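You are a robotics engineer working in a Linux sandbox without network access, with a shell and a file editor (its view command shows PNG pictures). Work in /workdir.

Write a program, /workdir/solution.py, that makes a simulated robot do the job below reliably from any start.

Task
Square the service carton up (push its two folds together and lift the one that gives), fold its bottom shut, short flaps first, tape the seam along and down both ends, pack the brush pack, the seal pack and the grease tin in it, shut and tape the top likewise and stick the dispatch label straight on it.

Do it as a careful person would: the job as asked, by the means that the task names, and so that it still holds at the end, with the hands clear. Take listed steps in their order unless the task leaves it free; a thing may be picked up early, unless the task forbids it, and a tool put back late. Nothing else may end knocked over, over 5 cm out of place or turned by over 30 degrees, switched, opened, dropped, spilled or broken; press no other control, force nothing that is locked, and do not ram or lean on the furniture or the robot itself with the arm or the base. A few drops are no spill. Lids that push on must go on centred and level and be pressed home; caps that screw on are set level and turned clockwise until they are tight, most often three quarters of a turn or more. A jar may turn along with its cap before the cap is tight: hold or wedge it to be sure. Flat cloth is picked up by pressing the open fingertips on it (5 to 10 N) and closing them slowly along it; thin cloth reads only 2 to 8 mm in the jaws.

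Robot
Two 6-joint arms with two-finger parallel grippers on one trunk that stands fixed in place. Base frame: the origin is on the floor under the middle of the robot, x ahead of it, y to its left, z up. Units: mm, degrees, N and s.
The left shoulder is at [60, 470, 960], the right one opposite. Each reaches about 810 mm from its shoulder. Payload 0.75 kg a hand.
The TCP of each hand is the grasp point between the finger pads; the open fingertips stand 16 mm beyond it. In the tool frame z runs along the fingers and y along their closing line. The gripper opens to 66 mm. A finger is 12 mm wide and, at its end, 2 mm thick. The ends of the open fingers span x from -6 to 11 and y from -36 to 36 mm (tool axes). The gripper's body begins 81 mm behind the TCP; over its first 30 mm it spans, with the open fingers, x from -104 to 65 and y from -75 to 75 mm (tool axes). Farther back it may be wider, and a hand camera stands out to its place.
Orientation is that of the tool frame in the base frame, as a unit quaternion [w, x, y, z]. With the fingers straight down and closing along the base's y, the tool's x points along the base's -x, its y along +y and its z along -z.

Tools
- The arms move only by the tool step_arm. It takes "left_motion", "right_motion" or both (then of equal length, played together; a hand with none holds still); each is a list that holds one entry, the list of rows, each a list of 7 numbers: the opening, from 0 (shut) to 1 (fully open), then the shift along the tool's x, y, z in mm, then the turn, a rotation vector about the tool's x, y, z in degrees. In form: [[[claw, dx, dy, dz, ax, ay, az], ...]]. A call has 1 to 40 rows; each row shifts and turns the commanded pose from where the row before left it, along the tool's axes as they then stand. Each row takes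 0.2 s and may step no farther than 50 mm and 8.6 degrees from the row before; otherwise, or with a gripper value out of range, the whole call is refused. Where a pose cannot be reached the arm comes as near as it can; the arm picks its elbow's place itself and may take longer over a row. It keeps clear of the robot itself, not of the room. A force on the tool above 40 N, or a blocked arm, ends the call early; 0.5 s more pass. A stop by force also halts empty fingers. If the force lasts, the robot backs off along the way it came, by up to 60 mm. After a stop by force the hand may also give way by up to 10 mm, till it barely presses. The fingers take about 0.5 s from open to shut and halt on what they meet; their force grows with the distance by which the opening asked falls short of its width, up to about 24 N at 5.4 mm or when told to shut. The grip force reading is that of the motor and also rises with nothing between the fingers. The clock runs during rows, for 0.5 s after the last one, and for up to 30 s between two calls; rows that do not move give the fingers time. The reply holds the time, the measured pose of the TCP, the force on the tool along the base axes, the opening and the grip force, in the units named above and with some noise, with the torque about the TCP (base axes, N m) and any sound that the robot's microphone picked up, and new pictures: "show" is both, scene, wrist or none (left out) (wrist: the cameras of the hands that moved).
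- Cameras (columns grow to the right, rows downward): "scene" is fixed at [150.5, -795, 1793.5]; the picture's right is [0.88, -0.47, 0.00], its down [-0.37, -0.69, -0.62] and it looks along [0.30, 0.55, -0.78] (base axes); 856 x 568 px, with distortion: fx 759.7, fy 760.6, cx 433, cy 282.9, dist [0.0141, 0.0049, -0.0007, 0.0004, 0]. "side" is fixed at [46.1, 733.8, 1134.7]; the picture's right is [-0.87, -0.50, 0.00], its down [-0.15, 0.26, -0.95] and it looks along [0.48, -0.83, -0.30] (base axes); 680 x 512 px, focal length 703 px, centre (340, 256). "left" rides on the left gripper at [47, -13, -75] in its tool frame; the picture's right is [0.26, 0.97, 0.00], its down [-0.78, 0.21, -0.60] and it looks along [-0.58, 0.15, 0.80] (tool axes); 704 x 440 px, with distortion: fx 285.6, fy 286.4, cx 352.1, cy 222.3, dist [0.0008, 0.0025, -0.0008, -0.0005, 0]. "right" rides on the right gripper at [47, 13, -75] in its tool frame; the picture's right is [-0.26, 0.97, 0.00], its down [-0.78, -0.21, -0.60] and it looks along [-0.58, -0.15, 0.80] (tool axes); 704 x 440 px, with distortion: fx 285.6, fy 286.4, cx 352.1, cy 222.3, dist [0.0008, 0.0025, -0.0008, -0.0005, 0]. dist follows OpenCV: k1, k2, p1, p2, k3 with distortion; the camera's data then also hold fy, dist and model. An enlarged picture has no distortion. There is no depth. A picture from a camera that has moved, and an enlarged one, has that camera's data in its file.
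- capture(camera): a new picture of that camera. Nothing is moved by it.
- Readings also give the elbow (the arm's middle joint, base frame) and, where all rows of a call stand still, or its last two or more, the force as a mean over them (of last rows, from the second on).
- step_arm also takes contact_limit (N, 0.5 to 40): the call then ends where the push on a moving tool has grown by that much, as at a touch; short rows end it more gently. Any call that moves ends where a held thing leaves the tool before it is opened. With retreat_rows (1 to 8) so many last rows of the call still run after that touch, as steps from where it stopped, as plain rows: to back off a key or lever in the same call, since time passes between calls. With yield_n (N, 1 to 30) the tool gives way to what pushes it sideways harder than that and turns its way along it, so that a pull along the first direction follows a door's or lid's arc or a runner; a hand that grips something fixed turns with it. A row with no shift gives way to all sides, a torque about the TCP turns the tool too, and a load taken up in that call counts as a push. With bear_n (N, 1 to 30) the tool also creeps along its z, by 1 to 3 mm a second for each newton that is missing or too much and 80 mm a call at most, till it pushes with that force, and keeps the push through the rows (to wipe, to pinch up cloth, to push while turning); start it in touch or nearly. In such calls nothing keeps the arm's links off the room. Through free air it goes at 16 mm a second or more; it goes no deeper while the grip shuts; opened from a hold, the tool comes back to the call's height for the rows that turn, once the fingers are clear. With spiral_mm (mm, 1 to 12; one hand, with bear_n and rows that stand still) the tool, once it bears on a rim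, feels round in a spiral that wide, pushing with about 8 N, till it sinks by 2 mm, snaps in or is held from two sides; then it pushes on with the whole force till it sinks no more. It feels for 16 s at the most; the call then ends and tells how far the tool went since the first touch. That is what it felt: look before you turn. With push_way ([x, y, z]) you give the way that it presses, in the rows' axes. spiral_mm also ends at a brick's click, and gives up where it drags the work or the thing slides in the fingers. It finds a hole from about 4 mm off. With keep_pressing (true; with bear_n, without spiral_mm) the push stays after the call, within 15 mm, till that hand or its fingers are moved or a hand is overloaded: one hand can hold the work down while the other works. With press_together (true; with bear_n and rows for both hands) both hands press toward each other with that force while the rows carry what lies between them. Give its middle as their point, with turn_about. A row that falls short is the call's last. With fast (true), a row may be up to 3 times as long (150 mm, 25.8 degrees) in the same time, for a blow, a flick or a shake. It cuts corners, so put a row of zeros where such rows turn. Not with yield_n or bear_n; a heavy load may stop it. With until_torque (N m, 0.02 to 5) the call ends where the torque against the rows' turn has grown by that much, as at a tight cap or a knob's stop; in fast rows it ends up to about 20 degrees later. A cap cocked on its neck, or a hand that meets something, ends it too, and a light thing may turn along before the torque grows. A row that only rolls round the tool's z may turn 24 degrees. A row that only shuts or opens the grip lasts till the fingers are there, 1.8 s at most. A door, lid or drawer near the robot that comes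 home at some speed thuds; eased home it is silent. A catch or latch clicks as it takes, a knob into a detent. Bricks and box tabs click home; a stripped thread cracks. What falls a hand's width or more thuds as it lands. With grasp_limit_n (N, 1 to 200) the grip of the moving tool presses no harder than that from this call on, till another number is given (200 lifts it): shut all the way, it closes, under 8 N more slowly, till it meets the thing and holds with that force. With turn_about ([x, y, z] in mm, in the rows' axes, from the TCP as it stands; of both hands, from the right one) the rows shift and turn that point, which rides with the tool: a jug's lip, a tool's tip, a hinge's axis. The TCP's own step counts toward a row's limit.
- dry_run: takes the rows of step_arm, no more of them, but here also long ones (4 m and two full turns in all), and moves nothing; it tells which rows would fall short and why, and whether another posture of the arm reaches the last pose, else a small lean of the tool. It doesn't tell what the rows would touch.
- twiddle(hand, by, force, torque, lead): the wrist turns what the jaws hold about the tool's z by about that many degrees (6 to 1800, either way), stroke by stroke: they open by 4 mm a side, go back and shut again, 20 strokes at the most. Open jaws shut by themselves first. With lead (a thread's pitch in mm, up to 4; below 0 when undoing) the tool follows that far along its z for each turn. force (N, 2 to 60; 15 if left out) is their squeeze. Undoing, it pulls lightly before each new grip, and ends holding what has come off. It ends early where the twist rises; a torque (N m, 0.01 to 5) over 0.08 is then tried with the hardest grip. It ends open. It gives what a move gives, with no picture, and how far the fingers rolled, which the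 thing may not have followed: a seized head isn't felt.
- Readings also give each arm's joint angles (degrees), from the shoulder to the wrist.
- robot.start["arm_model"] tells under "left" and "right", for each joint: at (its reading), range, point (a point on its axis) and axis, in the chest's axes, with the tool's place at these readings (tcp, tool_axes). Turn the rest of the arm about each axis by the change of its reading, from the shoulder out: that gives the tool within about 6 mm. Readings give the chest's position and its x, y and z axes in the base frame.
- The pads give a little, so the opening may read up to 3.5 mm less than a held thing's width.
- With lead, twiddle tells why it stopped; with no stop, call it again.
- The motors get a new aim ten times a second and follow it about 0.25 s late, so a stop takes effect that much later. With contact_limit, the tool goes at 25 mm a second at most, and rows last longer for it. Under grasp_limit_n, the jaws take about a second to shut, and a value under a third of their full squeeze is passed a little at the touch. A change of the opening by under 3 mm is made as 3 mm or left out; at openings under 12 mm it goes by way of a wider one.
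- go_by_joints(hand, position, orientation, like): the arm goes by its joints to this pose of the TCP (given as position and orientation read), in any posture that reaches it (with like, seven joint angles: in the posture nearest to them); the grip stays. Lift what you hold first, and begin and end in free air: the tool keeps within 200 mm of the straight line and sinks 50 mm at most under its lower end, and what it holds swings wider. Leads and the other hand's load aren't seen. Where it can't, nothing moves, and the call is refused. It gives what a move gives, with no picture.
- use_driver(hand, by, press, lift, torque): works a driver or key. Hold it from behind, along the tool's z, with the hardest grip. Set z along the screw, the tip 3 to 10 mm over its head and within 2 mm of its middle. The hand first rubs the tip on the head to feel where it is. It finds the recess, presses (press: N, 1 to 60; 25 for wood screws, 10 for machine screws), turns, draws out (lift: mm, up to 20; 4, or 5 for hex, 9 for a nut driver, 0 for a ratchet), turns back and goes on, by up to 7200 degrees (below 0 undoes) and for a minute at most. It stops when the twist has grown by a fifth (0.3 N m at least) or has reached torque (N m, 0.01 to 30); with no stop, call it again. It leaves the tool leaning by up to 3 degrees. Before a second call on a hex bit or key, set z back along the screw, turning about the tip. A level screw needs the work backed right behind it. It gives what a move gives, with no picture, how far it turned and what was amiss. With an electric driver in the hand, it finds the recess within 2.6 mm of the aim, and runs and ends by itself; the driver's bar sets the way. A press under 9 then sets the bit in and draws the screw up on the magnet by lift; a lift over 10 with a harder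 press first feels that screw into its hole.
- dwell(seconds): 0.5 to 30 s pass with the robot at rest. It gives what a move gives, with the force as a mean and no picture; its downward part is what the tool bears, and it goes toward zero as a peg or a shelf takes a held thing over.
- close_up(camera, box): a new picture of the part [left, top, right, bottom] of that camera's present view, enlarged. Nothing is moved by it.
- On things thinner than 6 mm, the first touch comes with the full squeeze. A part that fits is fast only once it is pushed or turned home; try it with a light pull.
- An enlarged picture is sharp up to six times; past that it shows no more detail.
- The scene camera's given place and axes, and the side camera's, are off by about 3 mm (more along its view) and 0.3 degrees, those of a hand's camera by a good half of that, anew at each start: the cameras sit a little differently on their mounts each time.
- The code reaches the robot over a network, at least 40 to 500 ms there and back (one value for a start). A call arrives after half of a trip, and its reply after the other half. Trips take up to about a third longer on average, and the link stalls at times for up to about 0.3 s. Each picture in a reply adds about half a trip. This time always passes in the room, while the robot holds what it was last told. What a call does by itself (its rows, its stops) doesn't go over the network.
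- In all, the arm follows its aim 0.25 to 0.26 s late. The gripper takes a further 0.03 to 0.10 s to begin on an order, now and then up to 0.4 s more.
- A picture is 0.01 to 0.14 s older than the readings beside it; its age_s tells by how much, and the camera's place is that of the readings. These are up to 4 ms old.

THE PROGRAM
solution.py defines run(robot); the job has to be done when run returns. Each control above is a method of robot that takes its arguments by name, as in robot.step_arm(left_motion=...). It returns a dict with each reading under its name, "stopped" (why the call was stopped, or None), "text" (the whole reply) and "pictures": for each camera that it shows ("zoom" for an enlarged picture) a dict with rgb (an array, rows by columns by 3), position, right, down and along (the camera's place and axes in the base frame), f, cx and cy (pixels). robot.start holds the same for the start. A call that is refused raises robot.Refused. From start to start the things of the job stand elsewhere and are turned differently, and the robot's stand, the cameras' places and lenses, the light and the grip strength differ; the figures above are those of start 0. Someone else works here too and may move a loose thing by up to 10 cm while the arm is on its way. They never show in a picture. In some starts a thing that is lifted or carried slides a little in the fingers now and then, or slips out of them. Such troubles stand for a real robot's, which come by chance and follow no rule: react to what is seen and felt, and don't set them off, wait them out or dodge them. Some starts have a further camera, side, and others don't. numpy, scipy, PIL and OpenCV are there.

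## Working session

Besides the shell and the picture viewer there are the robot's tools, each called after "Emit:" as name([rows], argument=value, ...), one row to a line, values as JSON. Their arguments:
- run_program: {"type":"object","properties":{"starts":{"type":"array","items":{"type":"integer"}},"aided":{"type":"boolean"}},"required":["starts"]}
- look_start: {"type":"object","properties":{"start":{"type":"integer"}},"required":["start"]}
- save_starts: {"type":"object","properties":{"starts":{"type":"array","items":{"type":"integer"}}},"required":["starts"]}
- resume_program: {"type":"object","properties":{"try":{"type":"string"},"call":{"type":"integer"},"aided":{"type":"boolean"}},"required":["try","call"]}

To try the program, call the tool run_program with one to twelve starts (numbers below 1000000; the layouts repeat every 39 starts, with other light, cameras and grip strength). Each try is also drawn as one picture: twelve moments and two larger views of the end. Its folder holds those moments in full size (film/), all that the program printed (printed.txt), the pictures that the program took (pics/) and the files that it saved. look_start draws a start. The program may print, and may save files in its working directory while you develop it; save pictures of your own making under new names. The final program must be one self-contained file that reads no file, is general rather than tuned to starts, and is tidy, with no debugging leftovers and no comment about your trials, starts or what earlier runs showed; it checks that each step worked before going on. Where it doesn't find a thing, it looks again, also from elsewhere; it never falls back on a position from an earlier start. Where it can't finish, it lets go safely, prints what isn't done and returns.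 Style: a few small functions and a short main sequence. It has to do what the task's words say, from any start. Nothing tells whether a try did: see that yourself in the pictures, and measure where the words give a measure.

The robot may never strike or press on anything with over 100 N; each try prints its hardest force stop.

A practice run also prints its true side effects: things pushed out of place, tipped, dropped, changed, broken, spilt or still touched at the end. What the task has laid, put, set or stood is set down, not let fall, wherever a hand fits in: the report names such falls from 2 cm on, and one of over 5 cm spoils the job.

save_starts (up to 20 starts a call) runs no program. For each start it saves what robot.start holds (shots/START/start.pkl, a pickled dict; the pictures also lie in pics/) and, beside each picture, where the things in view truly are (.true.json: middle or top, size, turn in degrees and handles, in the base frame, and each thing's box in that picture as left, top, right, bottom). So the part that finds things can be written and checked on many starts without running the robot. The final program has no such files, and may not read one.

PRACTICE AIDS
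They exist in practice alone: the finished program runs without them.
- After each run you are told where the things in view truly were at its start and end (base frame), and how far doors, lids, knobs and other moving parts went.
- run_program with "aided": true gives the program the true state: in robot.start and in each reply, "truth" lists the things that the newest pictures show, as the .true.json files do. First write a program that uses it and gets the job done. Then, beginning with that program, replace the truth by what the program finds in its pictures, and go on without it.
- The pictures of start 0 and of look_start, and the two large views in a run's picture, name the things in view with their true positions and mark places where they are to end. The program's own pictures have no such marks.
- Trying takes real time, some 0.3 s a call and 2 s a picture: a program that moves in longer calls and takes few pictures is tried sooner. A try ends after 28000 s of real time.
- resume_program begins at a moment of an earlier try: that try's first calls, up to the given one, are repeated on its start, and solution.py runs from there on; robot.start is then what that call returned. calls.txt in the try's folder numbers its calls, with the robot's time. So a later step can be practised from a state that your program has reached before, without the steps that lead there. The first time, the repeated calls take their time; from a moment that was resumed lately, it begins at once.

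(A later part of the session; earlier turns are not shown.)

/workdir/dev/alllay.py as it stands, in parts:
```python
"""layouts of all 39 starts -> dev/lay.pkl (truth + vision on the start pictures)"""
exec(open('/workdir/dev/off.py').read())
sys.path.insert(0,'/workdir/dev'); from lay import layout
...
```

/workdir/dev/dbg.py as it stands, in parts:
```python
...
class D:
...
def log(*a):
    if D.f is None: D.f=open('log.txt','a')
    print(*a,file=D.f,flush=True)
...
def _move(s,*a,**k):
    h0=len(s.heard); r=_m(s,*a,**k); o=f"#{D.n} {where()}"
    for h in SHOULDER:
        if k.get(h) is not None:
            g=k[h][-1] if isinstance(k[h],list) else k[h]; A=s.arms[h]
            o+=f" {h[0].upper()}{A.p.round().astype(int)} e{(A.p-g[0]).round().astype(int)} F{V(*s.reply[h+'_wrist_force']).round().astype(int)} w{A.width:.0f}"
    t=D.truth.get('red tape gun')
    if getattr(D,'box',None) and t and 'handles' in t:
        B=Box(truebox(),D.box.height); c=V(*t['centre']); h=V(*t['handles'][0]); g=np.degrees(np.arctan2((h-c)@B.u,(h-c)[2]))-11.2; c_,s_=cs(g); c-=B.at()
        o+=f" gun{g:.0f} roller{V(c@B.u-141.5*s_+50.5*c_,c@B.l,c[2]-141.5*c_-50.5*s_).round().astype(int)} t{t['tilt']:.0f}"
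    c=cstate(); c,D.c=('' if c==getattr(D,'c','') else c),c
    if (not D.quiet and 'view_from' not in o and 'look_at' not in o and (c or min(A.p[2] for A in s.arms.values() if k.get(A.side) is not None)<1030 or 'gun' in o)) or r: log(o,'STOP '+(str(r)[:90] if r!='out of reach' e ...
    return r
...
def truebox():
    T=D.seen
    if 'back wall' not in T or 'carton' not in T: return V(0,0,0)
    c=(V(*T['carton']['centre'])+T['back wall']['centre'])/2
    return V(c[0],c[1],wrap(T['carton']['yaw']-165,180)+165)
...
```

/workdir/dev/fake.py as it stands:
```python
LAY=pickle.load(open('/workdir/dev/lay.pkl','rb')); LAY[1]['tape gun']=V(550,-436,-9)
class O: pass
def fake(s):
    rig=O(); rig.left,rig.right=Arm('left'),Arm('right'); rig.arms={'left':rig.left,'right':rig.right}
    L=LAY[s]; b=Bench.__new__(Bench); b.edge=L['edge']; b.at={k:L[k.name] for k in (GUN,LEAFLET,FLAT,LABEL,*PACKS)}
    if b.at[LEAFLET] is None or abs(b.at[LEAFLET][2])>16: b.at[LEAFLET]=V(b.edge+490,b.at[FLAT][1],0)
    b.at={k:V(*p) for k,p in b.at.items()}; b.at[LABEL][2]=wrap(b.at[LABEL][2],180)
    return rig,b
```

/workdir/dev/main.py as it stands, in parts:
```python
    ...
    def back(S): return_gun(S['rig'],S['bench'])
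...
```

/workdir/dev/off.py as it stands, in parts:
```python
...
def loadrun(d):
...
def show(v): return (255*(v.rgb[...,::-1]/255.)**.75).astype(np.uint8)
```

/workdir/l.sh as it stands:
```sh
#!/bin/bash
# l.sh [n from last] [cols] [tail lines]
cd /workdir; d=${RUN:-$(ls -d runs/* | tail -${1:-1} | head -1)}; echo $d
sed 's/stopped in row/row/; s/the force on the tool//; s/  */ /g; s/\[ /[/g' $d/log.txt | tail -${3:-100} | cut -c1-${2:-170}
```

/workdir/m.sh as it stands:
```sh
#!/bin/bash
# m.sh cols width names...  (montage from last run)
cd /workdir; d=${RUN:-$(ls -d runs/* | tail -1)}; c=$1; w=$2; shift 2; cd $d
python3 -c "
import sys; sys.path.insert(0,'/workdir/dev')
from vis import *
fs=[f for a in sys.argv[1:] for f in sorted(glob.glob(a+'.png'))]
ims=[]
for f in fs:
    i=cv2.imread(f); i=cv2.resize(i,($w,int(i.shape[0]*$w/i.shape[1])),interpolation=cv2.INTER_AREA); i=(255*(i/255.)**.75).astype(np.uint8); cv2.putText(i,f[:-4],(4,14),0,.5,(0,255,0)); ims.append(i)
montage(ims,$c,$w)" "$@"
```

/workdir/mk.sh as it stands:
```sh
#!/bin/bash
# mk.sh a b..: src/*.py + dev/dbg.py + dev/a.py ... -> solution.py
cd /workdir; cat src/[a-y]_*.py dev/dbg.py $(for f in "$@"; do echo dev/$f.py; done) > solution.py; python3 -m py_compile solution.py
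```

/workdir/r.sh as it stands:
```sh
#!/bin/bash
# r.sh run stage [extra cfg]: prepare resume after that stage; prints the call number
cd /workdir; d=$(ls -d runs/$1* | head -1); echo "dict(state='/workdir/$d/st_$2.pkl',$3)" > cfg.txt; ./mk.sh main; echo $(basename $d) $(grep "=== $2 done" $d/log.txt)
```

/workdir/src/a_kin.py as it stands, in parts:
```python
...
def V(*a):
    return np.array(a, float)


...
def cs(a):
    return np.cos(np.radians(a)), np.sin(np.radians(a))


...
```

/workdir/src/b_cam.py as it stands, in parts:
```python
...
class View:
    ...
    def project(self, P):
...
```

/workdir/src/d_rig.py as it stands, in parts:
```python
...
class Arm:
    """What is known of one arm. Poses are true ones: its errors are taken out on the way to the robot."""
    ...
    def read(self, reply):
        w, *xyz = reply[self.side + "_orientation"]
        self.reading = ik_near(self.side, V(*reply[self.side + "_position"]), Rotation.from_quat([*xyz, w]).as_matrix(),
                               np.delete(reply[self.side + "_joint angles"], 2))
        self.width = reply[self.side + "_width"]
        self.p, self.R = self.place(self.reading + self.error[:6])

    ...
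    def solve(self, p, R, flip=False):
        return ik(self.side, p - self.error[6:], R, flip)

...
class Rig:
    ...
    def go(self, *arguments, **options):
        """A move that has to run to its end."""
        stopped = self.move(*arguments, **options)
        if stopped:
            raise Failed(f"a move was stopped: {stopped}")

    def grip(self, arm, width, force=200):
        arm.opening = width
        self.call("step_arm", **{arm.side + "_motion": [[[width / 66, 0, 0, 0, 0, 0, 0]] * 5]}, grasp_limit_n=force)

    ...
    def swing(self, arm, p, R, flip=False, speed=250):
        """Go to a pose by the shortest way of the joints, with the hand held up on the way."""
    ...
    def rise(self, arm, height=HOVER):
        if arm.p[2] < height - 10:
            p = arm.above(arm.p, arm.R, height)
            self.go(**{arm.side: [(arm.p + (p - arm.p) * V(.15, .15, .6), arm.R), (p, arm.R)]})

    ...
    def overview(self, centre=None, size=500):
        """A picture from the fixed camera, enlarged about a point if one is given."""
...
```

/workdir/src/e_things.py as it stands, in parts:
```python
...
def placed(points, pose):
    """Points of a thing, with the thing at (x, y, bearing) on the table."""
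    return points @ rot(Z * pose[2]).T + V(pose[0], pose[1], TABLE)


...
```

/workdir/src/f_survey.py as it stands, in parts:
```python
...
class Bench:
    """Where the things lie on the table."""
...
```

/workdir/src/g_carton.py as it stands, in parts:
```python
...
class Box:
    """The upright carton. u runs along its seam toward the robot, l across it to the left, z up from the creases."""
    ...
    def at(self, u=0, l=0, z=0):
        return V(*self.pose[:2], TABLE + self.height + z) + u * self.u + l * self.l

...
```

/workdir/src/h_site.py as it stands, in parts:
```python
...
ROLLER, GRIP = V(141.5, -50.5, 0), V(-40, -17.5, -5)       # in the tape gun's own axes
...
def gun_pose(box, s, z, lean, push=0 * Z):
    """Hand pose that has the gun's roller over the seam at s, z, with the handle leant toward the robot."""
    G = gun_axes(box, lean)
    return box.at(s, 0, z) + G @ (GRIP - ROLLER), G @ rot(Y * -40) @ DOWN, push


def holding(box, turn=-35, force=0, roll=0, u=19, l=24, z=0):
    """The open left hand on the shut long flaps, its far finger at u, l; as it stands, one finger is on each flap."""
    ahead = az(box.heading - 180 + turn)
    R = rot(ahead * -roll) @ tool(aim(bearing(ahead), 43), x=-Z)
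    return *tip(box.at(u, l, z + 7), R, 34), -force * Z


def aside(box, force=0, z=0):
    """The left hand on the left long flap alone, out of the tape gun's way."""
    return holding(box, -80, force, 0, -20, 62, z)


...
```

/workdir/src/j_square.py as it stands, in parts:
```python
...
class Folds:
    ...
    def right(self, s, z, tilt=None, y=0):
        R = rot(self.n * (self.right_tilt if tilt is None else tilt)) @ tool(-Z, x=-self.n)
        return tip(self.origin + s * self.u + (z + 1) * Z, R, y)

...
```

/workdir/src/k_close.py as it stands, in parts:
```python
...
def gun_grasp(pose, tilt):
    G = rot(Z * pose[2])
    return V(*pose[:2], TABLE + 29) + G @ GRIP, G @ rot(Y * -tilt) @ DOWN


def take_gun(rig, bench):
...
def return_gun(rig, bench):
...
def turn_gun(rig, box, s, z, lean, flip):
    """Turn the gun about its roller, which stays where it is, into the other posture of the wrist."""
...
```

Emit:
resume_program(try="069_start1", call=172, aided=true)

```text
start 1: the program ran to its end; ended at 787 s after 89 calls; force stops 0; side effects: none; picture: runs/072_start1/film.png
truly, at the start (base frame, mm): service carton middle [435.0, -66.0, 742.0], turned -100.0 degrees; brush pack middle [335.0, 120.0, 755.0], turned 16.0 degrees; service carton inside top [391.0, -59.0, 818.0], turned -100.0 degrees; seal pack middle [433.0, 399.0, 753.0], turned -142.0 degrees; grease tin middle [553.0, 334.0, 757.0], turned 23.0 degrees; dispatch label middle [525.0, 218.0, 815.0], turned -91.0 degrees; label feeder middle [551.0, 217.0, 777.0], turned -91.0 degrees; service carton front bottom flap middle [348.0, -51.0, 742.0], turned to 0.0 degrees (shut 90.0, open 0.0); service carton back bottom flap middle [322.0, -199.0, 751.0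], turned to 0.0 degrees (shut 90.0, open 0.0); service carton left bottom flap middle [358.0, -17.0, 748.0], turned to 0.0 degrees (shut 90.0, open 0.0); service carton back wall middle [410.0, -214.0, 751.0], turned to 178.0 degrees (shut 90.0, open 0.0); service carton left wall middle [441.0, -32.0, 748.0], turned to 2.0 degrees (shut 90.0, open 0.0); service carton right bottom flap middle [320.0, -234.0, 744.0], turned to -0.0 degrees (shut 90.0, open 0.0); service carton right wall middle [404.0, -249.0, 744.0], turned to 2.0 degrees (shut 90.0, open 0.0); service carton front top flap middle [523.0, -81.0, 742.0], turned to 0.0 degrees (shut 90.0, open 0.0); service carton left top flap middle [525.0, -46.0, 748.0], turned to 0.0 degrees (shut 90.0, open 0.0)
truly, at the end (base frame, mm): service carton middle [393.0, -70.0, 866.0], turned 168.0 degrees; brush pack middle [376.0, 275.0, 755.0], turned 1.0 degrees; service carton inside top [376.0, -145.0, 911.0], turned 168.0 degrees; seal pack middle [433.0, 399.0, 753.0], turned -142.0 degrees; grease tin middle [553.0, 334.0, 757.0], turned 23.0 degrees; dispatch label middle [525.0, 218.0, 815.0], turned -91.0 degrees; service carton front bottom flap middle [384.0, -108.0, 917.0], turned to 90.3 degrees (shut 90.0, open 0.0); red tape gun middle [556.0, -437.0, 769.0], turned -9.0 degrees; service carton right bottom flap middle [303.0, -130.0, 913.0], turned to 90.0 degrees (shut 90.0, open 0.0); service carton back bottom flap middle [365.0, -183.0, 917.0], turned to 90.3 degrees (shut 90.0, open 0.0); service carton left bottom flap middle [447.0, -160.0, 913.0], turned to 90.0 degrees (shut 90.0, open 0.0); service carton right wall middle [266.0, -121.0, 866.0], turned to 88.9 degrees (shut 90.0,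 open 0.0); service carton back wall middle [357.0, -220.0, 866.0], turned to 91.1 degrees (shut 90.0, open 0.0); service carton left wall middle [484.0, -169.0, 866.0], turned to 88.9 degrees (shut 90.0, open 0.0); service carton front top flap middle [392.0, -71.0, 778.0], turned to 0.9 degrees (shut 90.0, open 0.0); service carton right top flap middle [266.0, -121.0, 782.0], turned to 0.0 degrees (shut 90.0, open 0.0)
truly, parts that move: service carton front bottom flap turns from 90 (shut) to 0 (open) degrees: 0 at the start, 0 to 90.4 on the way, 90.3 at the end; service carton back bottom flap turns from 90 (shut) to 0 (open) degrees: 0 at the start, -3.7 to 90.4 on the way, 90.3 at the end; service carton left bottom flap turns from 90 (shut) to 0 (open) degrees: 0 at the start, 0 to 105.1 on the way, 90 at the end; service carton back wall turns from 90 (shut) to 0 (open) degrees: 178 at the start, 90.8 to 178 on the way, 91.1 at the end; service carton left wall turns from 90 (shut) to 0 (open) degrees: 2 at the start, 2 to 89.2 on the way, 88.9 at the end; service carton right bottom flap turns from 90 (shut) to 0 (open) degrees: -0 at the start, -0 to 97 on the way, 90 at the end; service carton right wall turns from 90 (shut) to 0 (open) degrees: 2 at the start, 2 to 89.2 on the way, 88.9 at the end; service carton front top flap turns from 90 (shut) to 0 (open) degrees: 0 at the start, -0.5 to 4.1 on the way, 0.9 at the end
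```

```bash
cd /workdir && ./l.sh 1 220 100 | sed -n '/press_longs/,$p'
```

```text
#211 press_longs:1205 R[453 -160 1050] e[0 1 0] F[-10 -9 -5] w66 c[396, -69, 866] y168 t90 W88 B88,88,52,53 T0,0,1,1
#212 press_longs:1205 R[454 -161 991] e[1 0 -4] F[10 8 2] w66 
#213 press_longs:1206 R[451 -161 933] e[-2 0 -3] F[4 2 21] w40 c[396, -69, 866] y168 t90 W89 B90,90,90,90 T0,0,3,0
#215 press_longs:1208 L[335 -136 952] e[-1 -1 0] F[2 -3 4] w66 
#216 press_longs:1209 L[338 -133 936] e[3 2 -1] F[0 0 22] w66 c[396, -69, 866] y168 t90 W89 B91,91,90,90 T0,0,3,-1
#217 press_longs:1210 R[451 -161 1050] e[-2 0 4] F[-10 -9 -6] w39 c[396, -68, 866] y168 t90 W89 B91,91,90,90 T0,0,3,-1
=== longs done call=217 t=681
 snap longs c[396, -68, 866] y168 t90 W89 B91,91,90,90 T.,0,3,-1
 > Bench.locate tape gun [555.3 -435.6 -8.5] true [550. -436. -9.] 
#226 take_gun:1232 R[468 -443 1053] e[-1 0 3] F[0 1 -5] w50 c[396, -68, 866] y168 t90 W89 B91,91,90,90 T.,0,4,-1
#227 take_gun:1232 R[513 -446 1049] e[0 1 -1] F[8 1 2] w50 
#228 take_gun:1232 R[515 -448 836] e[2 -1 2] F[1 0 2] w50 c[396, -68, 866] y168 t90 W89 B91,91,90,90 T.,0,4,.
#229 take_gun:1233 R[514 -447 765] e[1 0 1] F[-4 -2 4] w50 
#231 take_gun:1237 R[508 -449 844] e[-5 -2 -10] F[0 -1 -8] w22 
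=== gun done call=231 t=700
#232 lay_tape:1271 R[505 -450 1048] e[-3 -1 -2] F[1 0 -10] w22 gun74 roller[-342 -256 46] t5 c[396, -67, 866] y168 t90 W89 B91,91,90,90 T.,0,4,.
#233 lay_tape:1273 R[478 -338 1144] e[1 -3 5] F[-9 0 -10] w22 gun-1 roller[-100 -177 51] t88 
#234 lay_tape:1274 R[553 -172 1041] e[2 5 -12] F[13 5 -4] w22 gun-1 roller[-136 1 -51] t88 c[396, -67, 866] y168 t90 W89 B90,91,90,90 T.,0,4,.
#235 lay_tape:1275 R[541 -174 1053] e[-1 0 0] F[13 3 -2] w22 gun-1 roller[-126 -4 -40] t89 
#236 lay_tape:1276 R[535 -177 1091] e[-1 -3 8] F[-11 -2 -7] w22 gun3 roller[-133 -6 -9] t92 heard: rip 
#237 lay_tape:1277 R[521 -169 1117] e[-1 2 0] F[8 4 -1] w22 gun-3 roller[-98 -1 22] t91 
#238 lay_tape:1278 R[451 -156 1106] e[-3 0 3] F[8 1 18] w22 gun-6 roller[-18 -6 14] t90 heard: snap, rip, rip, rip, rip c[396, -67, 866] y168 t90 W89 B91,91,90,90 T.,0,4,.
#239 lay_tape:1279 L[383 -76 940] e[4 3 -1] F[2 -3 3] w66 gun-7 roller[-16 -5 14] t89 c[396, -68, 866] y168 t90 W89 B91,91,90,90 T.,0,3,.
#240 lay_tape:1280 L[383 -76 936] e[4 3 -1] F[11 -8 21] w66 gun-7 roller[-15 -4 14] t89 c[396, -69, 866] y168 t90 W89 B91,91,90,90 T.,0,2,.
#241 lay_tape:1281 R[305 -124 1135] e[-3 2 -2] F[2 0 -7] w22 gun0 roller[111 -3 38] t89 heard: rip, rip, rip 
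#242 turn_gun:1261 R[219 -182 1126] e[-3 0 3] F[4 4 0] w22 gun26 roller[103 -65 33] t114 
#244 turn_gun:1261 R[126 -90 1058] e[0 -2 -2] F[3 -6 -5] w22 gun67 roller[107 -9 40] t91 c[396, -69, 866] y168 t90 W89 B90,90,90,90 T.,0,3,.
#245 lay_tape:1284 R[85 -80 990] e[2 -1 0] F[0 2 -1] w22 gun75 roller[137 -7 -6] t91 
#246 lay_tape:1285 R[110 -85 959] e[3 0 2] F[-6 4 0] w24 gun65 roller[128 -10 -62] t94 heard: rip c[396, -68, 866] y168 t90 W89 B90,90,90,90 T.,0,3,.
#247 lay_tape:1286 R[191 -103 1037] e[3 -2 0] F[-2 2 -9] w24 gun29 roller[135 -7 -52] t89 
#248 lay_tape:1287 R[130 -90 1117] e[-2 0 -1] F[1 3 -8] w24 gun36 roller[176 -8 37] t89 
#249 turn_gun:1261 R[173 -191 1127] e[2 0 3] F[-1 5 -3] w23 gun21 roller[163 -82 31] t116 
#251 turn_gun:1261 R[270 -117 1148] e[3 1 0] F[-5 -4 -9] w22 gun-2 roller[151 -6 53] t86 
#252 lay_tape:1289 L[377 -80 978] e[-2 -1 -9] F[-1 1 -5] w66 gun-2 roller[149 -4 53] t86 c[393, -70, 866] y168 t90 W89 B90,90,90,90 T.,0,1,.
=== tape done call=252 t=769
 snap tape c[393, -70, 866] y168 t90 W89 B90,90,90,90 T.,0,1,.
#255 return_gun:1243 R[512 -445 1017] e[-1 2 -7] F[1 1 0] w22 heard: snap 
#256 return_gun:1244 R[514 -444 789] e[1 3 0] F[-4 -1 1] w22 
#257 return_gun:1245 R[517 -449 765] e[4 -2 2] F[-6 1 0] w22 
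#259 return_gun:1247 R[516 -446 849] e[3 1 5] F[1 0 -2] w50 
=== back done call=259 t=787
 snap back c[393, -70, 866] y168 t90 W89 B90,90,90,90 T.,0,1,.
```

```bash
cd /workdir && ./m.sh 2 600 back_c back_i; cat dev/t10.py | head -30
```

```text
def run(robot):
    b=Bot(robot); b.claw['right']=0; b.push['left']=-18*Z; b.anchor('left'); C,u,l=box(b); A=np.degrees(np.arctan2(u[1],u[0]))-90
    G=lambda s,z,g=0,F=0*Z:(*gun(C+s*u+(z-6)*Z+4*l,A,g),0,F)
    def st():
        b.pic('side'); t=b.truth.get('red tape gun'); p,R=b.pose('right')
        if t:
            c=V(*t['centre']); h=V(*t['handles'][0]); g=np.degrees(np.arctan2((h-c)@u,(h-c)[2]))-11.2; c_,s_=cs(g)
            b.log('     gun gam',round(g),'roller',V((c-C)@u-141.5*s_+50.5*c_,(c-C)@l,(c-C)[2]-141.5*c_-50.5*s_),t['tilt'],'q',b.joints('right'))
    b.go(right=[G(140,35,68),G(140,-3,74)],v=60); st()
    b.go(right=[G(124,-3,74),G(112,-3,76,-3*u)],v=25); st()
    b.go(right=G(112,-30,76,-3*u),v=25,free=False); st(); b.snap('c',C+110*u,200)
    for g in(55,45,38,32,26,20): b.go(right=G(112,-38,g,-3*u),v=60,w=15,free=False); st()
    b.snap('d',C+110*u,200)
    b.go(right=G(100,-38,20,-3*u),v=30,w=15,free=False); st()
    b.go(right=G(100,-50,20,-3*u),v=30,w=15,free=False); st()
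    for s in(130,160,190,220): b.go(right=G(s,-30,20),v=60,w=15,free=False); st()
    b.snap('e',C+110*u,300)
```

View /tmp/m.png

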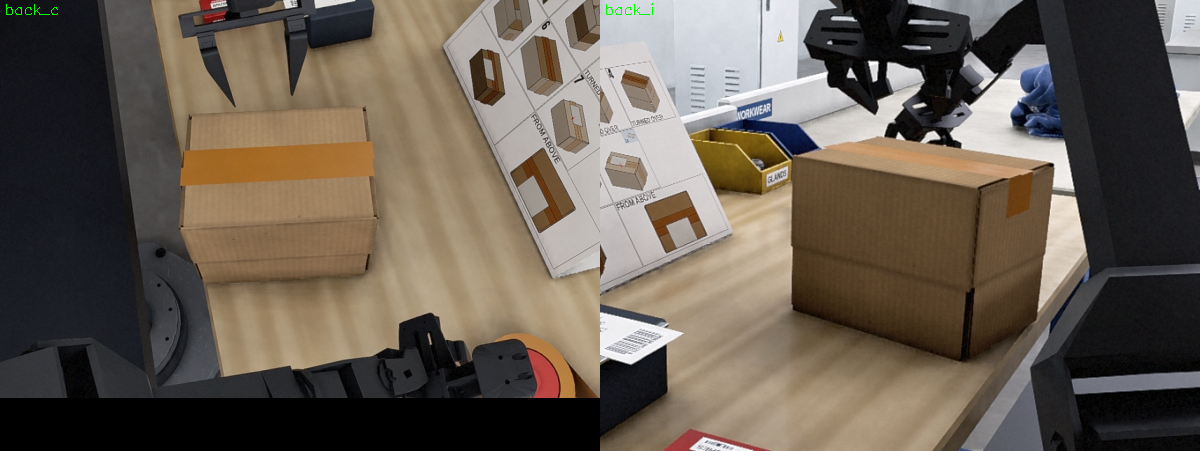

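```bash
cd /workdir && cat dev/t8.py | head -20; RUN=$(ls -d runs/052*) ./l.sh 1 150 60 | grep -v "^ *c\[" | head -50
```

```text
def run(robot):
    b=Bot(robot); b.claw['right']=0; b.push['left']=-18*Z; b.anchor('left'); C,u,l=box(b); A=np.degrees(np.arctan2(u[1],u[0]))-90
    G=lambda s,z,g=0,F=0*Z:(*gun(C+s*u+(z-6)*Z+4*l,A,g),0,F)
    def st():
        b.pic('side'); t=b.truth.get('red tape gun'); p,R=b.pose('right')
        if t:
            c=V(*t['centre']); h=V(*t['handles'][0]); g=np.degrees(np.arctan2((h-c)@u,(h-c)[2]))-11.2; c_,s_=cs(g)
            b.log('     gun gam',round(g),'roller',V((c-C)@u-141.5*s_+50.5*c_,(c-C)@l,(c-C)[2]-141.5*c_-50.5*s_),t['tilt'],'q',b.joints('right'))
    b.swing('right',*gun(V(500,-380,980),A,0),v=120); b.go(right=G(-145,40),v=100); b.go(right=G(-140,-40),v=60); b.go(right=G(-130,-40),v=30)
    b.go(right=G(-76,-40),v=25,free=False)
    b.go(right=[G(-76,-10),G(-125,-10)],v=30,free=False); st()
    b.go(right=[G(-125,25),G(-95,28,-5)],v=50); b.go(right=[G(-95,14,-5),G(-95,14,-5,-20*Z)],v=25); st()
    b.go(right=G(-25,14,-5,-20*Z),v=30,free=False); st(); b.zoom('side',C-80*u,160,'b')
    p,R=b.pose('left'); RL=tool(aim(-70,42),x=-Z); L=lambda z,F=0:(*tip(C+62*l+10*u+z*Z,RL),0,-F*Z)
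    b.go(left=[(p,R),(p+45*Z,R),(p+45*Z+70*l,R,0),L(30)],v=80,free=False); b.go(left=[L(3),L(3,18)],v=40); b.carton()
    for s,F in((0,18),(25,16),(50,14),(75,12),(104,10)): b.go(right=G(s,14,-5,-F*Z),v=40,free=False,tag=f'F{F}'); st()
    b.go(right=G(108,45,0),v=40,free=False); st(); b.snap('d',C+0*u,300)
    b.go(right=G(108,70,12)); q0=b.near('right',*b.pose('right'),b.joints('right'))
    for j6 in(8,):
        q=q0.copy(); q[4]=j6; q[2]-=10; b.go(right=[chain('right',q0+(q-q0)*k)[2:] for k in np.linspace(0,1,10)]); b.log(b.joints('right'))
runs/052_start1
#2 t745 R p[532.8 -387. 1172.1] e[-0.4 -3.3 10.6] r0.9 F[-10.8 2.4 -10.5] w22.0
#3 t748 R p[568.2 -201.3 1131.7] e[0.4 4.6 -0.3] r0.9 F[-13.2 -3.1 -9.5] w22.0
#4 t750 R p[563.9 -205.3 1041.5] e[1. -0.7 -10.5] r0.9 F[13.3 3.6 -2.7] w22.0
#5 t751 R p[553.8 -200.5 1052.9] e[0.5 1.5 0.9] r0.4 F[12.8 2.3 -2.6] w22.0
#6 t754 R p[505.2 -192.3 1056.9] e[4.1 -4.3 4.9] r3.1 F[15. 1. -3.1] w25.0
 >> heard: rip
#7 t757 R p[545.9 -201.2 1091.7] e[-2.5 -0.5 9.7] r0.7 F[-10.7 -3.3 -7.5] w22.5
 >> heard: rip
 gun gam 3 roller [-133.9 1.7 -3.1] 93 q [15.2 20.4 69.8 46.1 66.6 109.7]
#9 t759 R p[534.7 -195.3 1111.9] e[0.1 1.7 -4.5] r0.6 F[6.3 1.9 -3. ] w22.3
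#10 t761 R p[534.3 -199.9 1104. ] e[-0.3 -2.9 1.6] r0.9 F[8.2 2.8 14. ] w22.1
 >> heard: rip
 gun gam -6 roller [-96.3 -1.1 14.5] 92 q [15. 20.5 67.3 46.9 71.8 116.1]
#12 t764 R p[465.1 -181.8 1101.6] e[-1.9 -2.9 -0.8] r1.5 F[8.1 2.5 15. ] w22.0
 >> heard: rip, rip
 gun gam -7 roller [-19.3 -3. 14.5] 90 q [20. 8.2 85.3 47.1 64.6 116. ]
#16 t769 L p[395.9 -96.8 943.5] e[-0.8 0.6 -16.2] r1.5 F[-8. 10.5 -2.6] w0.0
 >> heard: rip
#17 t771 L p[397.3 -97.3 932.5] e[0.6 0.1 -0.2] r0.4 F[9.7 -11.2 23.6] w0.0
#18 F18 t772 R p[440.7 -175.6 1102.4] e[-2.2 -3.2 -0. ] r1.0 F[7.3 0.2 11.1] w22.0
 >> heard: rip
 gun gam -7 roller [4.7 -2.5 15. ] 90 q [22.3 4.1 90.6 46.7 61.9 116.3]
#20 F16 t774 R p[416.9 -169.2 1102.8] e[-1.8 -3.3 0.4] r0.6 F[7.3 0.6 11. ] w22.0
 >> heard: rip
 gun gam -7 roller [29.1 -2.9 14.8] 89 q [24.6 0.6 94.7 46.1 60. 117.3]
#22 F14 t775 R p[391.5 -162.7 1103.5] e[-3.1 -3.2 1.1] r0.5 F[8.1 0.8 9.6] w22.0
 >> heard: rip
 gun gam -6 roller [52.6 -2.3 15.1] 90 q [27.5 -3.3 99.2 45.3 57.1 118.8]
#24 F12 t777 R p[368.3 -156. 1103.8] e[-2.1 -3. 1.4] r0.4 F[7.5 1.8 9.1] w22.0
 >> heard: rip
 gun gam -6 roller [77.1 -2.8 15. ] 90 q [30.5 -6.6 102.8 44.4 54.7 120.8]
#26 F10 t779 R p[339.7 -148.4 1104.5] e[-2.7 -2.9 2.1] r0.6 F[6. 2.7 7.9] w22.0
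 >> heard: rip
 gun gam -6 roller [105.2 -2.3 14.5] 89 q [34.5 -10.3 106.5 42.6 52.1 124.2]
#28 t780 R p[321.5 -141.3 1137.6] e[-1.9 -0.9 0.6] r1.2 F[1.5 0.3 -8.6] w22.0
 gun gam 0 roller [109.5 -0.6 43.2] 89 q [39.5 -14.1 103.9 34.2 51. 131.4]
#33 t782 R p[284.5 -129.4 1166.8] e[-1.7 1. 1.9] r0.4 F[3.3 2.7 -4.1] w22.0
#34 t785 R p[326.4 -117.3 1367.6] e[-3.6 1.7 -2.5] r1.2 F[0.7 0.9 -6.8] w22.1
 >> heard: snap
[51.7 -19.7 94.2 18.7 8.8 141.9]
[-2, -2, -2, -2, -2, -2, -2, -2] 0 every row is in reach
[-2, -2, -2, -2, -2, -2, -2, -2] 1 right hand would fall short: row 5, 6, 7, 8 (row 5: the arm can't take that pose from this posture; short by 5.0 mm
[-2, -2, -2, -2, -2, -2, -2, -2] 3 every row is in reach
[-4, -4, -4, -4] 0 every row is in reach
[-4, -4, -4, -4] 1 right hand would fall short: row 3, 4 (row 3: the arm can't take that pose from this posture; short by 12.0 mm and 4.0 degrees; ano
[-4, -4, -4, -4] 3 every row is in reach
[-8, -8] 0 every row is in reach
[-8, -8] 1 right hand would fall short: row 1, 2 (row 1: the arm can't take that pose from this posture; short by 3.0 mm and 1.0 degrees; another post
[-8, -8] 3 every row is in reach
```

```bash
cd /workdir
cat > dev/x1.py <<'E'
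def lay_tape(rig, box):
    def roll(speed, *goals, touching=True, tag=''):
        rig.heard = ""; D.quiet=True
        rig.go(speed, 25, touching, right=[gun_pose(box, *goal) for goal in goals])
        t=D.truth.get('red tape gun'); o=''
        if t and 'handles' in t:
            B=Box(truebox(),box.height); c=V(*t['centre']); h=V(*t['handles'][0]); g=np.degrees(np.arctan2((h-c)@B.u,(h-c)[2]))-11.2; c_,s_=cs(g); c-=B.at()
            o=f"gun{g:.0f} roller{V(c@B.u-141.5*s_+50.5*c_,c@B.l,c[2]-141.5*c_-50.5*s_).round().astype(int)} t{t['tilt']:.0f}"
        log(goals[-1][:3],o,f"w{rig.right.width:.1f} g{rig.reply['right_grasp_force']:.0f} F{V(*rig.reply['right_wrist_force'])@box.u:.0f},{rig.reply['right_wrist_force'][2]:.0f}",rig.heard.replace('heard:',''))
        return rig.heard
    rig.rise(rig.right)
    p, R, _ = gun_pose(box, -100, 40, 0)
    rig.swing(rig.right, p - 170 * box.l, R, speed=120)
    roll(100, (-145, 30, -4), (-140, -36, 0), touching=False)
    roll(30, (-130, -30, 0), touching=False)
    for g in(15,18,200):
        rig.grip(rig.right,0,g); log('grip',g); ok=0
        for s in range(-110,-55,7):
            if 'rip' in roll(27,(s,-30,0)): ok=1;break
        roll(40,(-130,-30,0))
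        if ok: break
    rig.grip(rig.right,0,200)
    roll(40,(-130,-16,0),(-76,-16,0),(-130,-16,0))
    roll(50, (-130, 19, 0), (-103, 22, -5), touching=False)
    s=-103
    for gap in(0,25,32,39,46):
        s+=gap
        roll(30, (s,22,-5),(s, 8, -5), (s, 8, -5, -20 * Z),(s,22,-5))
        if gap==32:
            rig.go(80, left=[holding(box), holding(box, z=30), aside(box, z=30), aside(box, z=4)]); rig.go(40, left=aside(box, 18))
    for F in(2,4,6,8,10):
        roll(30,(s,11,-5,-F*Z),(s+14,11,-5,-F*Z)); s+=14
    roll(30,(s,40,-5))
E
./r.sh 072 gun "stop='tape',snap=('tape',)"; ./mk.sh x1 main
```

```text
072_start1 === gun done call=231 t=700
```

Emit:
resume_program(try="072_start1", call=231, aided=true)

```text
start 1: the program ran to its end; ended at 783 s after 41 calls; force stops 0; side effects: sk carton front bottom is still touched; sk gun is still touched; picture: runs/073_start1/film.png
truly, at the start (base frame, mm): service carton middle [435.0, -66.0, 742.0], turned -100.0 degrees; brush pack middle [335.0, 120.0, 755.0], turned 16.0 degrees; service carton inside top [391.0, -59.0, 818.0], turned -100.0 degrees; seal pack middle [433.0, 399.0, 753.0], turned -142.0 degrees; grease tin middle [553.0, 334.0, 757.0], turned 23.0 degrees; dispatch label middle [525.0, 218.0, 815.0], turned -91.0 degrees; label feeder middle [551.0, 217.0, 777.0], turned -91.0 degrees; service carton front bottom flap middle [348.0, -51.0, 742.0], turned to 0.0 degrees (shut 90.0, open 0.0); service carton back bottom flap middle [322.0, -199.0, 751.0], turned to 0.0 degrees (shut 90.0, open 0.0); service carton left bottom flap middle [358.0, -17.0, 748.0], turned to 0.0 degrees (shut 90.0, open 0.0); service carton back wall middle [410.0, -214.0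, 751.0], turned to 178.0 degrees (shut 90.0, open 0.0); service carton left wall middle [441.0, -32.0, 748.0], turned to 2.0 degrees (shut 90.0, open 0.0); service carton right bottom flap middle [320.0, -234.0, 744.0], turned to -0.0 degrees (shut 90.0, open 0.0); service carton right wall middle [404.0, -249.0, 744.0], turned to 2.0 degrees (shut 90.0, open 0.0); service carton front top flap middle [523.0, -81.0, 742.0], turned to 0.0 degrees (shut 90.0, open 0.0); service carton left top flap middle [525.0, -46.0, 748.0], turned to 0.0 degrees (shut 90.0, open 0.0)
truly, at the end (base frame, mm): service carton middle [396.0, -70.0, 866.0], turned 168.0 degrees; brush pack middle [376.0, 275.0, 755.0], turned 1.0 degrees; service carton inside top [379.0, -145.0, 911.0], turned 168.0 degrees; seal pack middle [433.0, 399.0, 753.0], turned -142.0 degrees; grease tin middle [553.0, 334.0, 757.0], turned 23.0 degrees; dispatch label middle [525.0, 218.0, 815.0], turned -91.0 degrees; service carton front bottom flap middle [387.0, -107.0, 917.0], turned to 90.3 degrees (shut 90.0, open 0.0); red tape gun middle [325.0, -146.0, 1088.0], turned -155.0 degrees; service carton right bottom flap middle [306.0, -129.0, 913.0], turned to 90.0 degrees (shut 90.0, open 0.0); service carton back bottom flap middle [368.0, -182.0, 917.0], turned to 90.3 degrees (shut 90.0, open 0.0); service carton left bottom flap middle [450.0, -160.0, 913.0], turned to 90.0 degrees (shut 90.0, open 0.0); service carton right wall middle [269.0, -121.0, 866.0], turned to 88.9 degrees (shut 90.0, open 0.0); service carton left wall middle [487.0, -168.0, 866.0], turned to 88.9 degrees (shut 90.0, open 0.0); service carton back wall middle [360.0, -219.0, 866.0], turned to 91.1 degrees (shut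 90.0, open 0.0); service carton front top flap middle [395.0, -70.0, 778.0], turned to 1.2 degrees (shut 90.0, open 0.0); service carton right top flap middle [269.0, -120.0, 781.0], turned to 0.0 degrees (shut 90.0, open 0.0)
truly, parts that move: service carton front bottom flap turns from 90 (shut) to 0 (open) degrees: 0 at the start, 0 to 90.4 on the way, 90.3 at the end; service carton back bottom flap turns from 90 (shut) to 0 (open) degrees: 0 at the start, -3.7 to 90.4 on the way, 90.3 at the end; service carton left bottom flap turns from 90 (shut) to 0 (open) degrees: 0 at the start, 0 to 105.1 on the way, 90 at the end; service carton back wall turns from 90 (shut) to 0 (open) degrees: 178 at the start, 90.8 to 178 on the way, 91.1 at the end; service carton left wall turns from 90 (shut) to 0 (open) degrees: 2 at the start, 2 to 89.2 on the way, 88.9 at the end; service carton right bottom flap turns from 90 (shut) to 0 (open) degrees: -0 at the start, -0 to 97 on the way, 90 at the end; service carton right wall turns from 90 (shut) to 0 (open) degrees: 2 at the start, 2 to 89.2 on the way, 88.9 at the end; service carton front top flap turns from 90 (shut) to 0 (open) degrees: 0 at the start, -0.5 to 4 on the way, 1.2 at the end
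```

```bash
cd /workdir && ./l.sh 1 120 60
```

```text
runs/073_start1
#232 lay_tape:1434 R[505 -450 1049] e[-3 -1 -1] F[1 1 -9] w22 gun74 roller[-342 -256 46] t5 c[396, -67, 866] y168 t90 W8
#233 lay_tape:1436 R[479 -338 1143] e[2 -3 5] F[-8 1 -9] w22 gun-0 roller[-102 -177 50] t88 
(-140, -36, 0) gun-1 roller[-136 2 -40] t88 w22.0 g22 F-12,-3 
(-130, -30, 0) gun-0 roller[-129 -3 -23] t88 w22.0 g22 F-12,-1 
grip 15
(-110, -30, 0) gun3 roller[-125 -8 -23] t89 w22.3 g15 F-13,-2 
(-103, -30, 0) gun6 roller[-125 -7 -25] t89 w23.0 g14 F-13,-2 
(-96, -30, 0) gun8 roller[-124 -8 -26] t90 w23.4 g14 F-13,-2 
(-89, -30, 0) gun10 roller[-123 -7 -25] t89 w24.1 g15 F-14,-2 
(-82, -30, 0) gun12 roller[-123 -7 -26] t88 w24.8 g14 F-13,-1 
(-75, -30, 0) gun14 roller[-125 -7 -25] t86 w25.6 g14 F-12,-4 
(-68, -30, 0) gun15 roller[-124 -8 -25] t85 w26.3 g15 F-15,-2 
(-61, -30, 0) gun17 roller[-124 -8 -22] t83 w26.8 g14 F-14,-3 
(-130, -30, 0) gun4 roller[-143 -6 -24] t94 w22.9 g13 F9,-8 
grip 18
(-110, -30, 0) gun4 roller[-125 -5 -30] t93 w22.9 g17 F-12,-2 
(-103, -30, 0) gun5 roller[-125 -6 -31] t93 w22.9 g18 F-14,-3 
(-96, -30, 0) gun7 roller[-126 -7 -31] t93 w23.2 g18 F-14,-2 
(-89, -30, 0) gun9 roller[-124 -8 -31] t93 w23.8 g19 F-13,-2 
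(-82, -30, 0) gun11 roller[-125 -8 -31] t92 w24.3 g20 F-14,-3 rip
(-130, -30, 0) gun5 roller[-148 -6 -27] t94 w22.9 g18 F10,-9 
(-130, -16, 0) gun6 roller[-151 -6 -15] t94 w22.9 g17 F10,-8 
(-103, 22, -5) gun0 roller[-119 -2 12] t94 w22.9 g18 F-3,-1 
(-103, 22, -5) gun0 roller[-121 -3 9] t94 w23.0 g18 F9,-9 
(-78, 22, -5) gun5 roller[-118 -7 7] t90 w23.9 g20 F-0,-8 rip, rip
(-46, 22, -5) gun-4 roller[-45 -11 24] t87 w22.0 g22 F6,-8 snap, rip
(-7, 22, -5) gun-9 roller[5 -11 18] t84 w22.0 g21 F-2,-7 snap, rip
(39, 22, -5) gun-8 roller[50 -12 20] t83 w22.0 g22 F0,-9 snap
(53, 11, -5) gun-9 roller[66 -13 15] t83 w22.1 g22 F-7,3 
(67, 11, -5) gun-10 roller[84 -14 15] t82 w22.1 g22 F-7,5 
(81, 11, -5) gun-11 roller[102 -18 15] t78 w22.3 g22 F-6,4 
(95, 11, -5) gun-13 roller[123 -21 9] t75 w22.3 g22 F-5,-1 
(109, 11, -5) gun-11 roller[129 -18 0] t79 w22.3 g22 F-5,-1 
(109, 40, -5) gun-9 roller[124 -12 39] t83 w22.1 g22 F-1,-9 
=== tape done call=268 t=782
 snap tape c[396, -70, 866] y168 t90 W89 B90,90,90,90 T.,0,1,.
```

```bash
cd /workdir && cat > /tmp/t13.py <<'E'
exec(open('/workdir/dev/off.py').read())
V_,seen,err=loadrun('/workdir/runs/072_start1')
vs=[v for v in V_ if 'view_from' in v.tag or 'locate' in v.tag]; v=[x for x in V_ if x.name=='right'][-1]
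pose=V(555.3,-435.6,-8.5); ims=[]
for z in(55,):
    xs=np.arange(-170,180,.33); ys=np.arange(80,-90,-.33)
    P=placed(xs[None,:,None]*X+ys[:,None,None]*Y+z*Z,pose)
    uv=np.float32(v.project(P)); im=cv2.remap(show(v),uv[...,0],uv[...,1],cv2.INTER_CUBIC)
    for x in range(-150,180,50): cv2.line(im,(int((x+170)*3.03),0),(int((x+170)*3.03),12),(0,255,0)); cv2.putText(im,str(x),(int((x+170)*3.03),24),0,.4,(0,255,0))
    cv2.circle(im,(int(311.5*3.03),int(130.5*3.03)),36,(0,255,0)); ims.append(im)
cv2.imwrite('/tmp/m.png',ims[0])
E
python3 /tmp/t13.py
```

```text
(no output)
```

View /tmp/m.png

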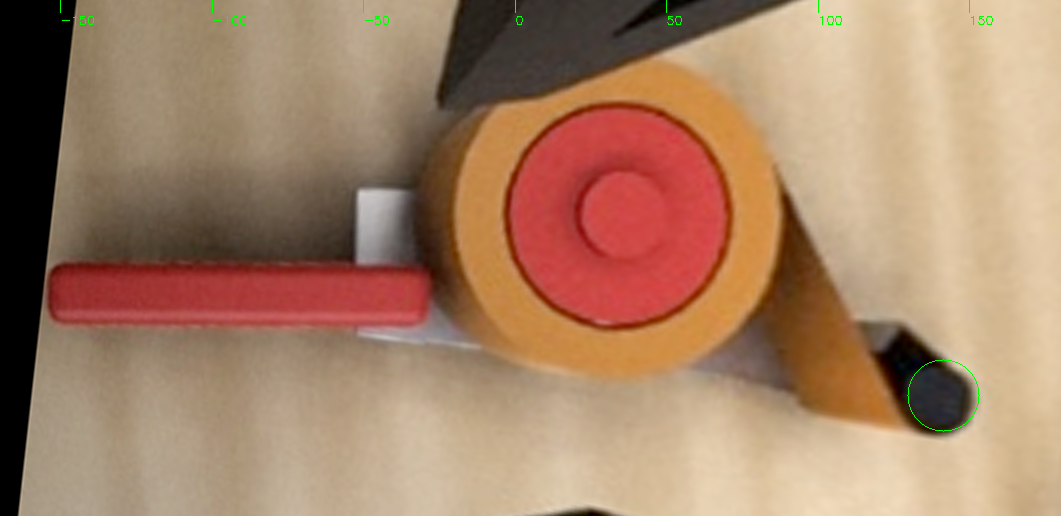

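```bash
cd /workdir
cat > dev/x1.py <<'E'
def lay_tape(rig, box):
    bench=SS['bench']; right=rig.right; D.quiet=True
    def st():
        t=D.truth.get('red tape gun')
        if not (t and 'handles' in t): return ''
        B=Box(truebox(),box.height); c=V(*t['centre']); h=V(*t['handles'][0]); g=np.degrees(np.arctan2((h-c)@B.u,(h-c)[2]))-11.2; c_,s_=cs(g); c-=B.at()
        return f"gun{g:.0f} roller{V(c@B.u-141.5*s_+50.5*c_,c@B.l,c[2]-141.5*c_-50.5*s_).round().astype(int)} t{t['tilt']:.0f} w{rig.right.width:.1f} g{rig.reply['right_grasp_force']:.0f}"
    def roll(speed, *goals, touching=True):
        rig.heard = ""; rig.go(speed, 25, touching, right=[gun_pose(box, *goal) for goal in goals]); return rig.heard
    def fresh(x,z,g):
        return_gun(rig,bench); GRIP[:]=x,-17.5,z; take_gun(rig,bench); rig.rise(right)
        p, R, _ = gun_pose(box, -100, 40, 0); rig.swing(right, p - 170 * box.l, R, speed=120); rig.grip(right,0,g)
    def far(lean,z):
        roll(100, (-150, 30, lean), (-145, z, lean), touching=False); roll(30, (-135, z, lean), touching=False); a=st()
        for s in range(-100,-55,10):
            if 'rip' in roll(35,(s,z,lean)): break
        ok='rip' in rig.heard; log('  far',lean,z,'|',a[:32],'|',s,st(),'RIP' if ok else '-'); roll(60,(-150,z,lean),(-150,50,0)); return ok
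    def near(lean,z):
        roll(100,(108,45,0),touching=False); turn_gun(rig, box, 108, 45, 66, True)
        roll(60,(145,30,lean),(145,z,lean),touching=False); roll(30,(135,z,lean),touching=False); a=st()
        for s in range(118,85,-6):
            if 'rip' in roll(35,(s,z,lean)): break
        ok='rip' in rig.heard; log('  near',lean,z,'|',a[:32],'|',s,st(),'RIP' if ok else '-'); roll(60,(160,z,lean),(160,50,60)); turn_gun(rig, box, 160, 50, 0, False); return ok
    rig.go(80, left=[holding(box), holding(box, z=30), aside(box, z=30), aside(box, z=4)][:0]+[holding(box,force=20)])
    for x,z in((-40,-5),(-36,-10)):
        for g in(14,16,18,20):
            log('grasp',x,z,g); fresh(x,z,g)
            if far(12,-26): break
    rig.grip(right,0,200)
_st=load_state
def load_state(*a):
    global SS; SS=_st(*a); return SS
_loc=Bench.locate
Bench.locate=lambda b,rig,k,*a:(setattr(D,'quiet',True),_loc.__closure__ and b.at.__setitem__(k,V(*D.seen['red tape gun']['centre'][:2],D.seen['red tape gun']['yaw'])) if rig.overview() else 0,b.at[k])[2]
E
./r.sh 072 gun "stop='tape'"; ./mk.sh x1 main
```

```text
072_start1 === gun done call=231 t=700
```

Emit:
resume_program(try="072_start1", call=231, aided=true)

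```text
start 1: the program ran to its end; ended at 831 s after 58 calls; force stops 0; side effects: sk carton back bottom is still touched; sk carton front bottom is still touched; sk gun is still touched; picture: runs/074_start1/film.png
truly, at the start (base frame, mm): service carton middle [435.0, -66.0, 742.0], turned -100.0 degrees; brush pack middle [335.0, 120.0, 755.0], turned 16.0 degrees; service carton inside top [391.0, -59.0, 818.0], turned -100.0 degrees; seal pack middle [433.0, 399.0, 753.0], turned -142.0 degrees; grease tin middle [553.0, 334.0, 757.0], turned 23.0 degrees; dispatch label middle [525.0, 218.0, 815.0], turned -91.0 degrees; label feeder middle [551.0, 217.0, 777.0], turned -91.0 degrees; service carton front bottom flap middle [348.0, -51.0, 742.0], turned to 0.0 degrees (shut 90.0, open 0.0); service carton back bottom flap middle [322.0, -199.0, 751.0], turned to 0.0 degrees (shut 90.0, open 0.0); service carton left bottom flap middle [358.0, -17.0, 748.0], turned to 0.0 degrees (shut 90.0, open 0.0); service carton back wall middle [410.0, -214.0, 751.0], turned to 178.0 degrees (shut 90.0, open 0.0); service carton left wall middle [441.0, -32.0, 748.0], turned to 2.0 degrees (shut 90.0, open 0.0); service carton right bottom flap middle [320.0, -234.0, 744.0], turned to -0.0 degrees (shut 90.0, open 0.0); service carton right wall middle [404.0, -249.0, 744.0], turned to 2.0 degrees (shut 90.0, open 0.0); service carton front top flap middle [523.0, -81.0, 742.0], turned to 0.0 degrees (shut 90.0, open 0.0); service carton left top flap middle [525.0, -46.0, 748.0], turned to 0.0 degrees (shut 90.0, open 0.0)
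truly, at the end (base frame, mm): service carton middle [396.0, -67.0, 866.0], turned 168.0 degrees; brush pack middle [376.0, 275.0, 755.0], turned 1.0 degrees; service carton inside top [380.0, -142.0, 911.0], turned 168.0 degrees; seal pack middle [433.0, 399.0, 753.0], turned -142.0 degrees; grease tin middle [553.0, 334.0, 757.0], turned 23.0 degrees; dispatch label middle [525.0, 218.0, 815.0], turned -91.0 degrees; service carton right bottom flap middle [307.0, -126.0, 913.0], turned to 90.4 degrees (shut 90.0, open 0.0); service carton back bottom flap middle [369.0, -179.0, 917.0], turned to 90.3 degrees (shut 90.0, open 0.0); service carton front bottom flap middle [388.0, -104.0, 917.0], turned to 90.3 degrees (shut 90.0, open 0.0); red tape gun middle [560.0, -434.0, 769.0], turned -2.0 degrees; service carton right wall middle [269.0, -118.0, 866.0], turned to 88.9 degrees (shut 90.0, open 0.0); service carton back wall middle [361.0, -216.0, 866.0], turned to 91.1 degrees (shut 90.0, open 0.0); service carton left bottom flap middle [451.0, -157.0, 913.0], turned to 90.4 degrees (shut 90.0, open 0.0); service carton right top flap middle [269.0, -117.0, 781.0], turned to 0.0 degrees (shut 90.0, open 0.0); service carton left wall middle [488.0, -166.0, 866.0], turned to 88.9 degrees (shut 90.0, open 0.0); service carton front top flap middle [396.0, -69.0, 778.0], turned to 3.8 degrees (shut 90.0, open 0.0)
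truly, parts that move: service carton front bottom flap turns from 90 (shut) to 0 (open) degrees: 0 at the start, 0 to 90.3 on the way, 90.3 at the end; service carton back bottom flap turns from 90 (shut) to 0 (open) degrees: 0 at the start, 0 to 90.4 on the way, 90.3 at the end; service carton left bottom flap turns from 90 (shut) to 0 (open) degrees: 0 at the start, 0 to 90.6 on the way, 90.4 at the end; service carton back wall turns from 90 (shut) to 0 (open) degrees: 178 at the start, 91.1 to 178 on the way, 91.1 at the end; service carton left wall turns from 90 (shut) to 0 (open) degrees: 2 at the start, 2 to 88.9 on the way, 88.9 at the end; service carton right bottom flap turns from 90 (shut) to 0 (open) degrees: -0 at the start, -0 to 90.6 on the way, 90.4 at the end; service carton right wall turns from 90 (shut) to 0 (open) degrees: 2 at the start, 2 to 88.9 on the way, 88.9 at the end; service carton front top flap turns from 90 (shut) to 0 (open) degrees: 0 at the start, 0 to 4 on the way, 3.8 at the end
EXC Failed('the right arm cannot reach [ 520. -452.  818.]')
```

```bash
cd /workdir && ./l.sh 1 150 60
```

```text
runs/074_start1
grasp -40 -5 14
 far 12 -26 | gun11 roller[-133 -3 -34] t88 | -60 gun31 roller[-130 -8 -17] t81 w27.2 g14 -
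grasp -40 -5 16
 far 12 -26 | gun11 roller[-133 -4 -35] t88 | -60 gun30 roller[-129 -8 -18] t81 w26.6 g14 -
grasp -40 -5 18
EXC Failed('the right arm cannot reach [520. -452. 818.]') [('stages', 1421), ('tape', 1467), ('lay_tape', 1450), ('fresh', 1434), ('take_gun', 1237),
```

```bash
cd /workdir && cat > /tmp/t14.py <<'E'
exec(open('/workdir/dev/off.py').read()); exec(open('/workdir/dev/fake.py').read())
A=Arm('right'); o=[]
for s in range(39):
    g=LAY[s]['tape gun']
    if g is None: continue
    g=V(*g); p,R=gun_grasp(g,35); Q=np.array([A.solve(p+z*Z,R) for z in range(0,290,10)])
    o.append(f"{s}:{g.round().astype(int)} J4 {Q[0,3]:.0f} J5 {Q[0,4]:.0f} min{Q[:,4].min():.0f}")
print('; '.join(o))
E
python3 /tmp/t14.py
```

```text
0:[ 482 -445   12] J4 145 J5 17 min10; 1:[ 550 -436   -9] J4 -124 J5 11 min9; 2:[ 450 -614  -12] J4 147 J5 18 min10; 3:[ 556 -525   26] J4 71 J5 26 min26; 4:[ 487 -555   21] J4 85 J5 26 min26; 5:[ 551 -496   33] J4 69 J5 29 min29; 6:[ 386 -656   11] J4 83 J5 31 min31; 7:[ 536 -536   17] J4 87 J5 20 min20; 8:[ 582 -627   11] J4 63 J5 24 min24; 9:[ 455 -648   -7] J4 118 J5 19 min16; 10:[ 443 -645   10] J4 85 J5 27 min27; 11:[ 485 -498    0] J4 161 J5 16 min5; 12:[ 479 -525   21] J4 96 J5 24 min24; 13:[ 545 -586    2] J4 98 J5 14 min14; 14:[ 480 -604    9] J4 94 J5 23 min23; 15:[ 566 -439   -3] J4 -145 J5 6 min4; 16:[ 494 -545   13] J4 102 J5 21 min20; 17:[ 437 -505   12] J4 130 J5 23 min18; 18:[ 529 -547   -1] J4 129 J5 12 min9; 19:[ 459 -648  -14] J4 139 J5 16 min10; 20:[ 537 -485    3] J4 147 J5 10 min5; 21:[ 412 -540   24] J4 95 J5 29 min29; 22:[ 442 -546   10] J4 118 J5 23 min20; 23:[ 493 -561    0] J4 130 J5 16 min12; 24:[ 419 -494    8] J4 145 J5 25 min14; 25:[ 431 -552    6] J4 126 J5 23 min19; 26:[ 516 -571   13] J4 89 J5 21 min21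; 27:[ 528 -612   27] J4 61 J5 35 min35; 28:[ 512 -536   15] J4 98 J5 20 min20; 29:[ 494 -588   12] J4 90 J5 23 min23; 30:[ 493 -520   18] J4 101 J5 21 min21; 31:[ 546 -530    0] J4 131 J5 10 min7; 32:[ 586 -543  -18] J4 -103 J5 7 min7; 33:[ 423 -606    7] J4 106 J5 25 min24; 34:[ 530 -548   13] J4 93 J5 19 min19; 35:[ 433 -500   13] J4 131 J5 24 min18; 36:[ 446 -569    8] J4 115 J5 23 min21; 37:[ 493 -574   29] J4 70 J5 32 min32; 38:[ 445 -491   13] J4 132 J5 22 min17
```

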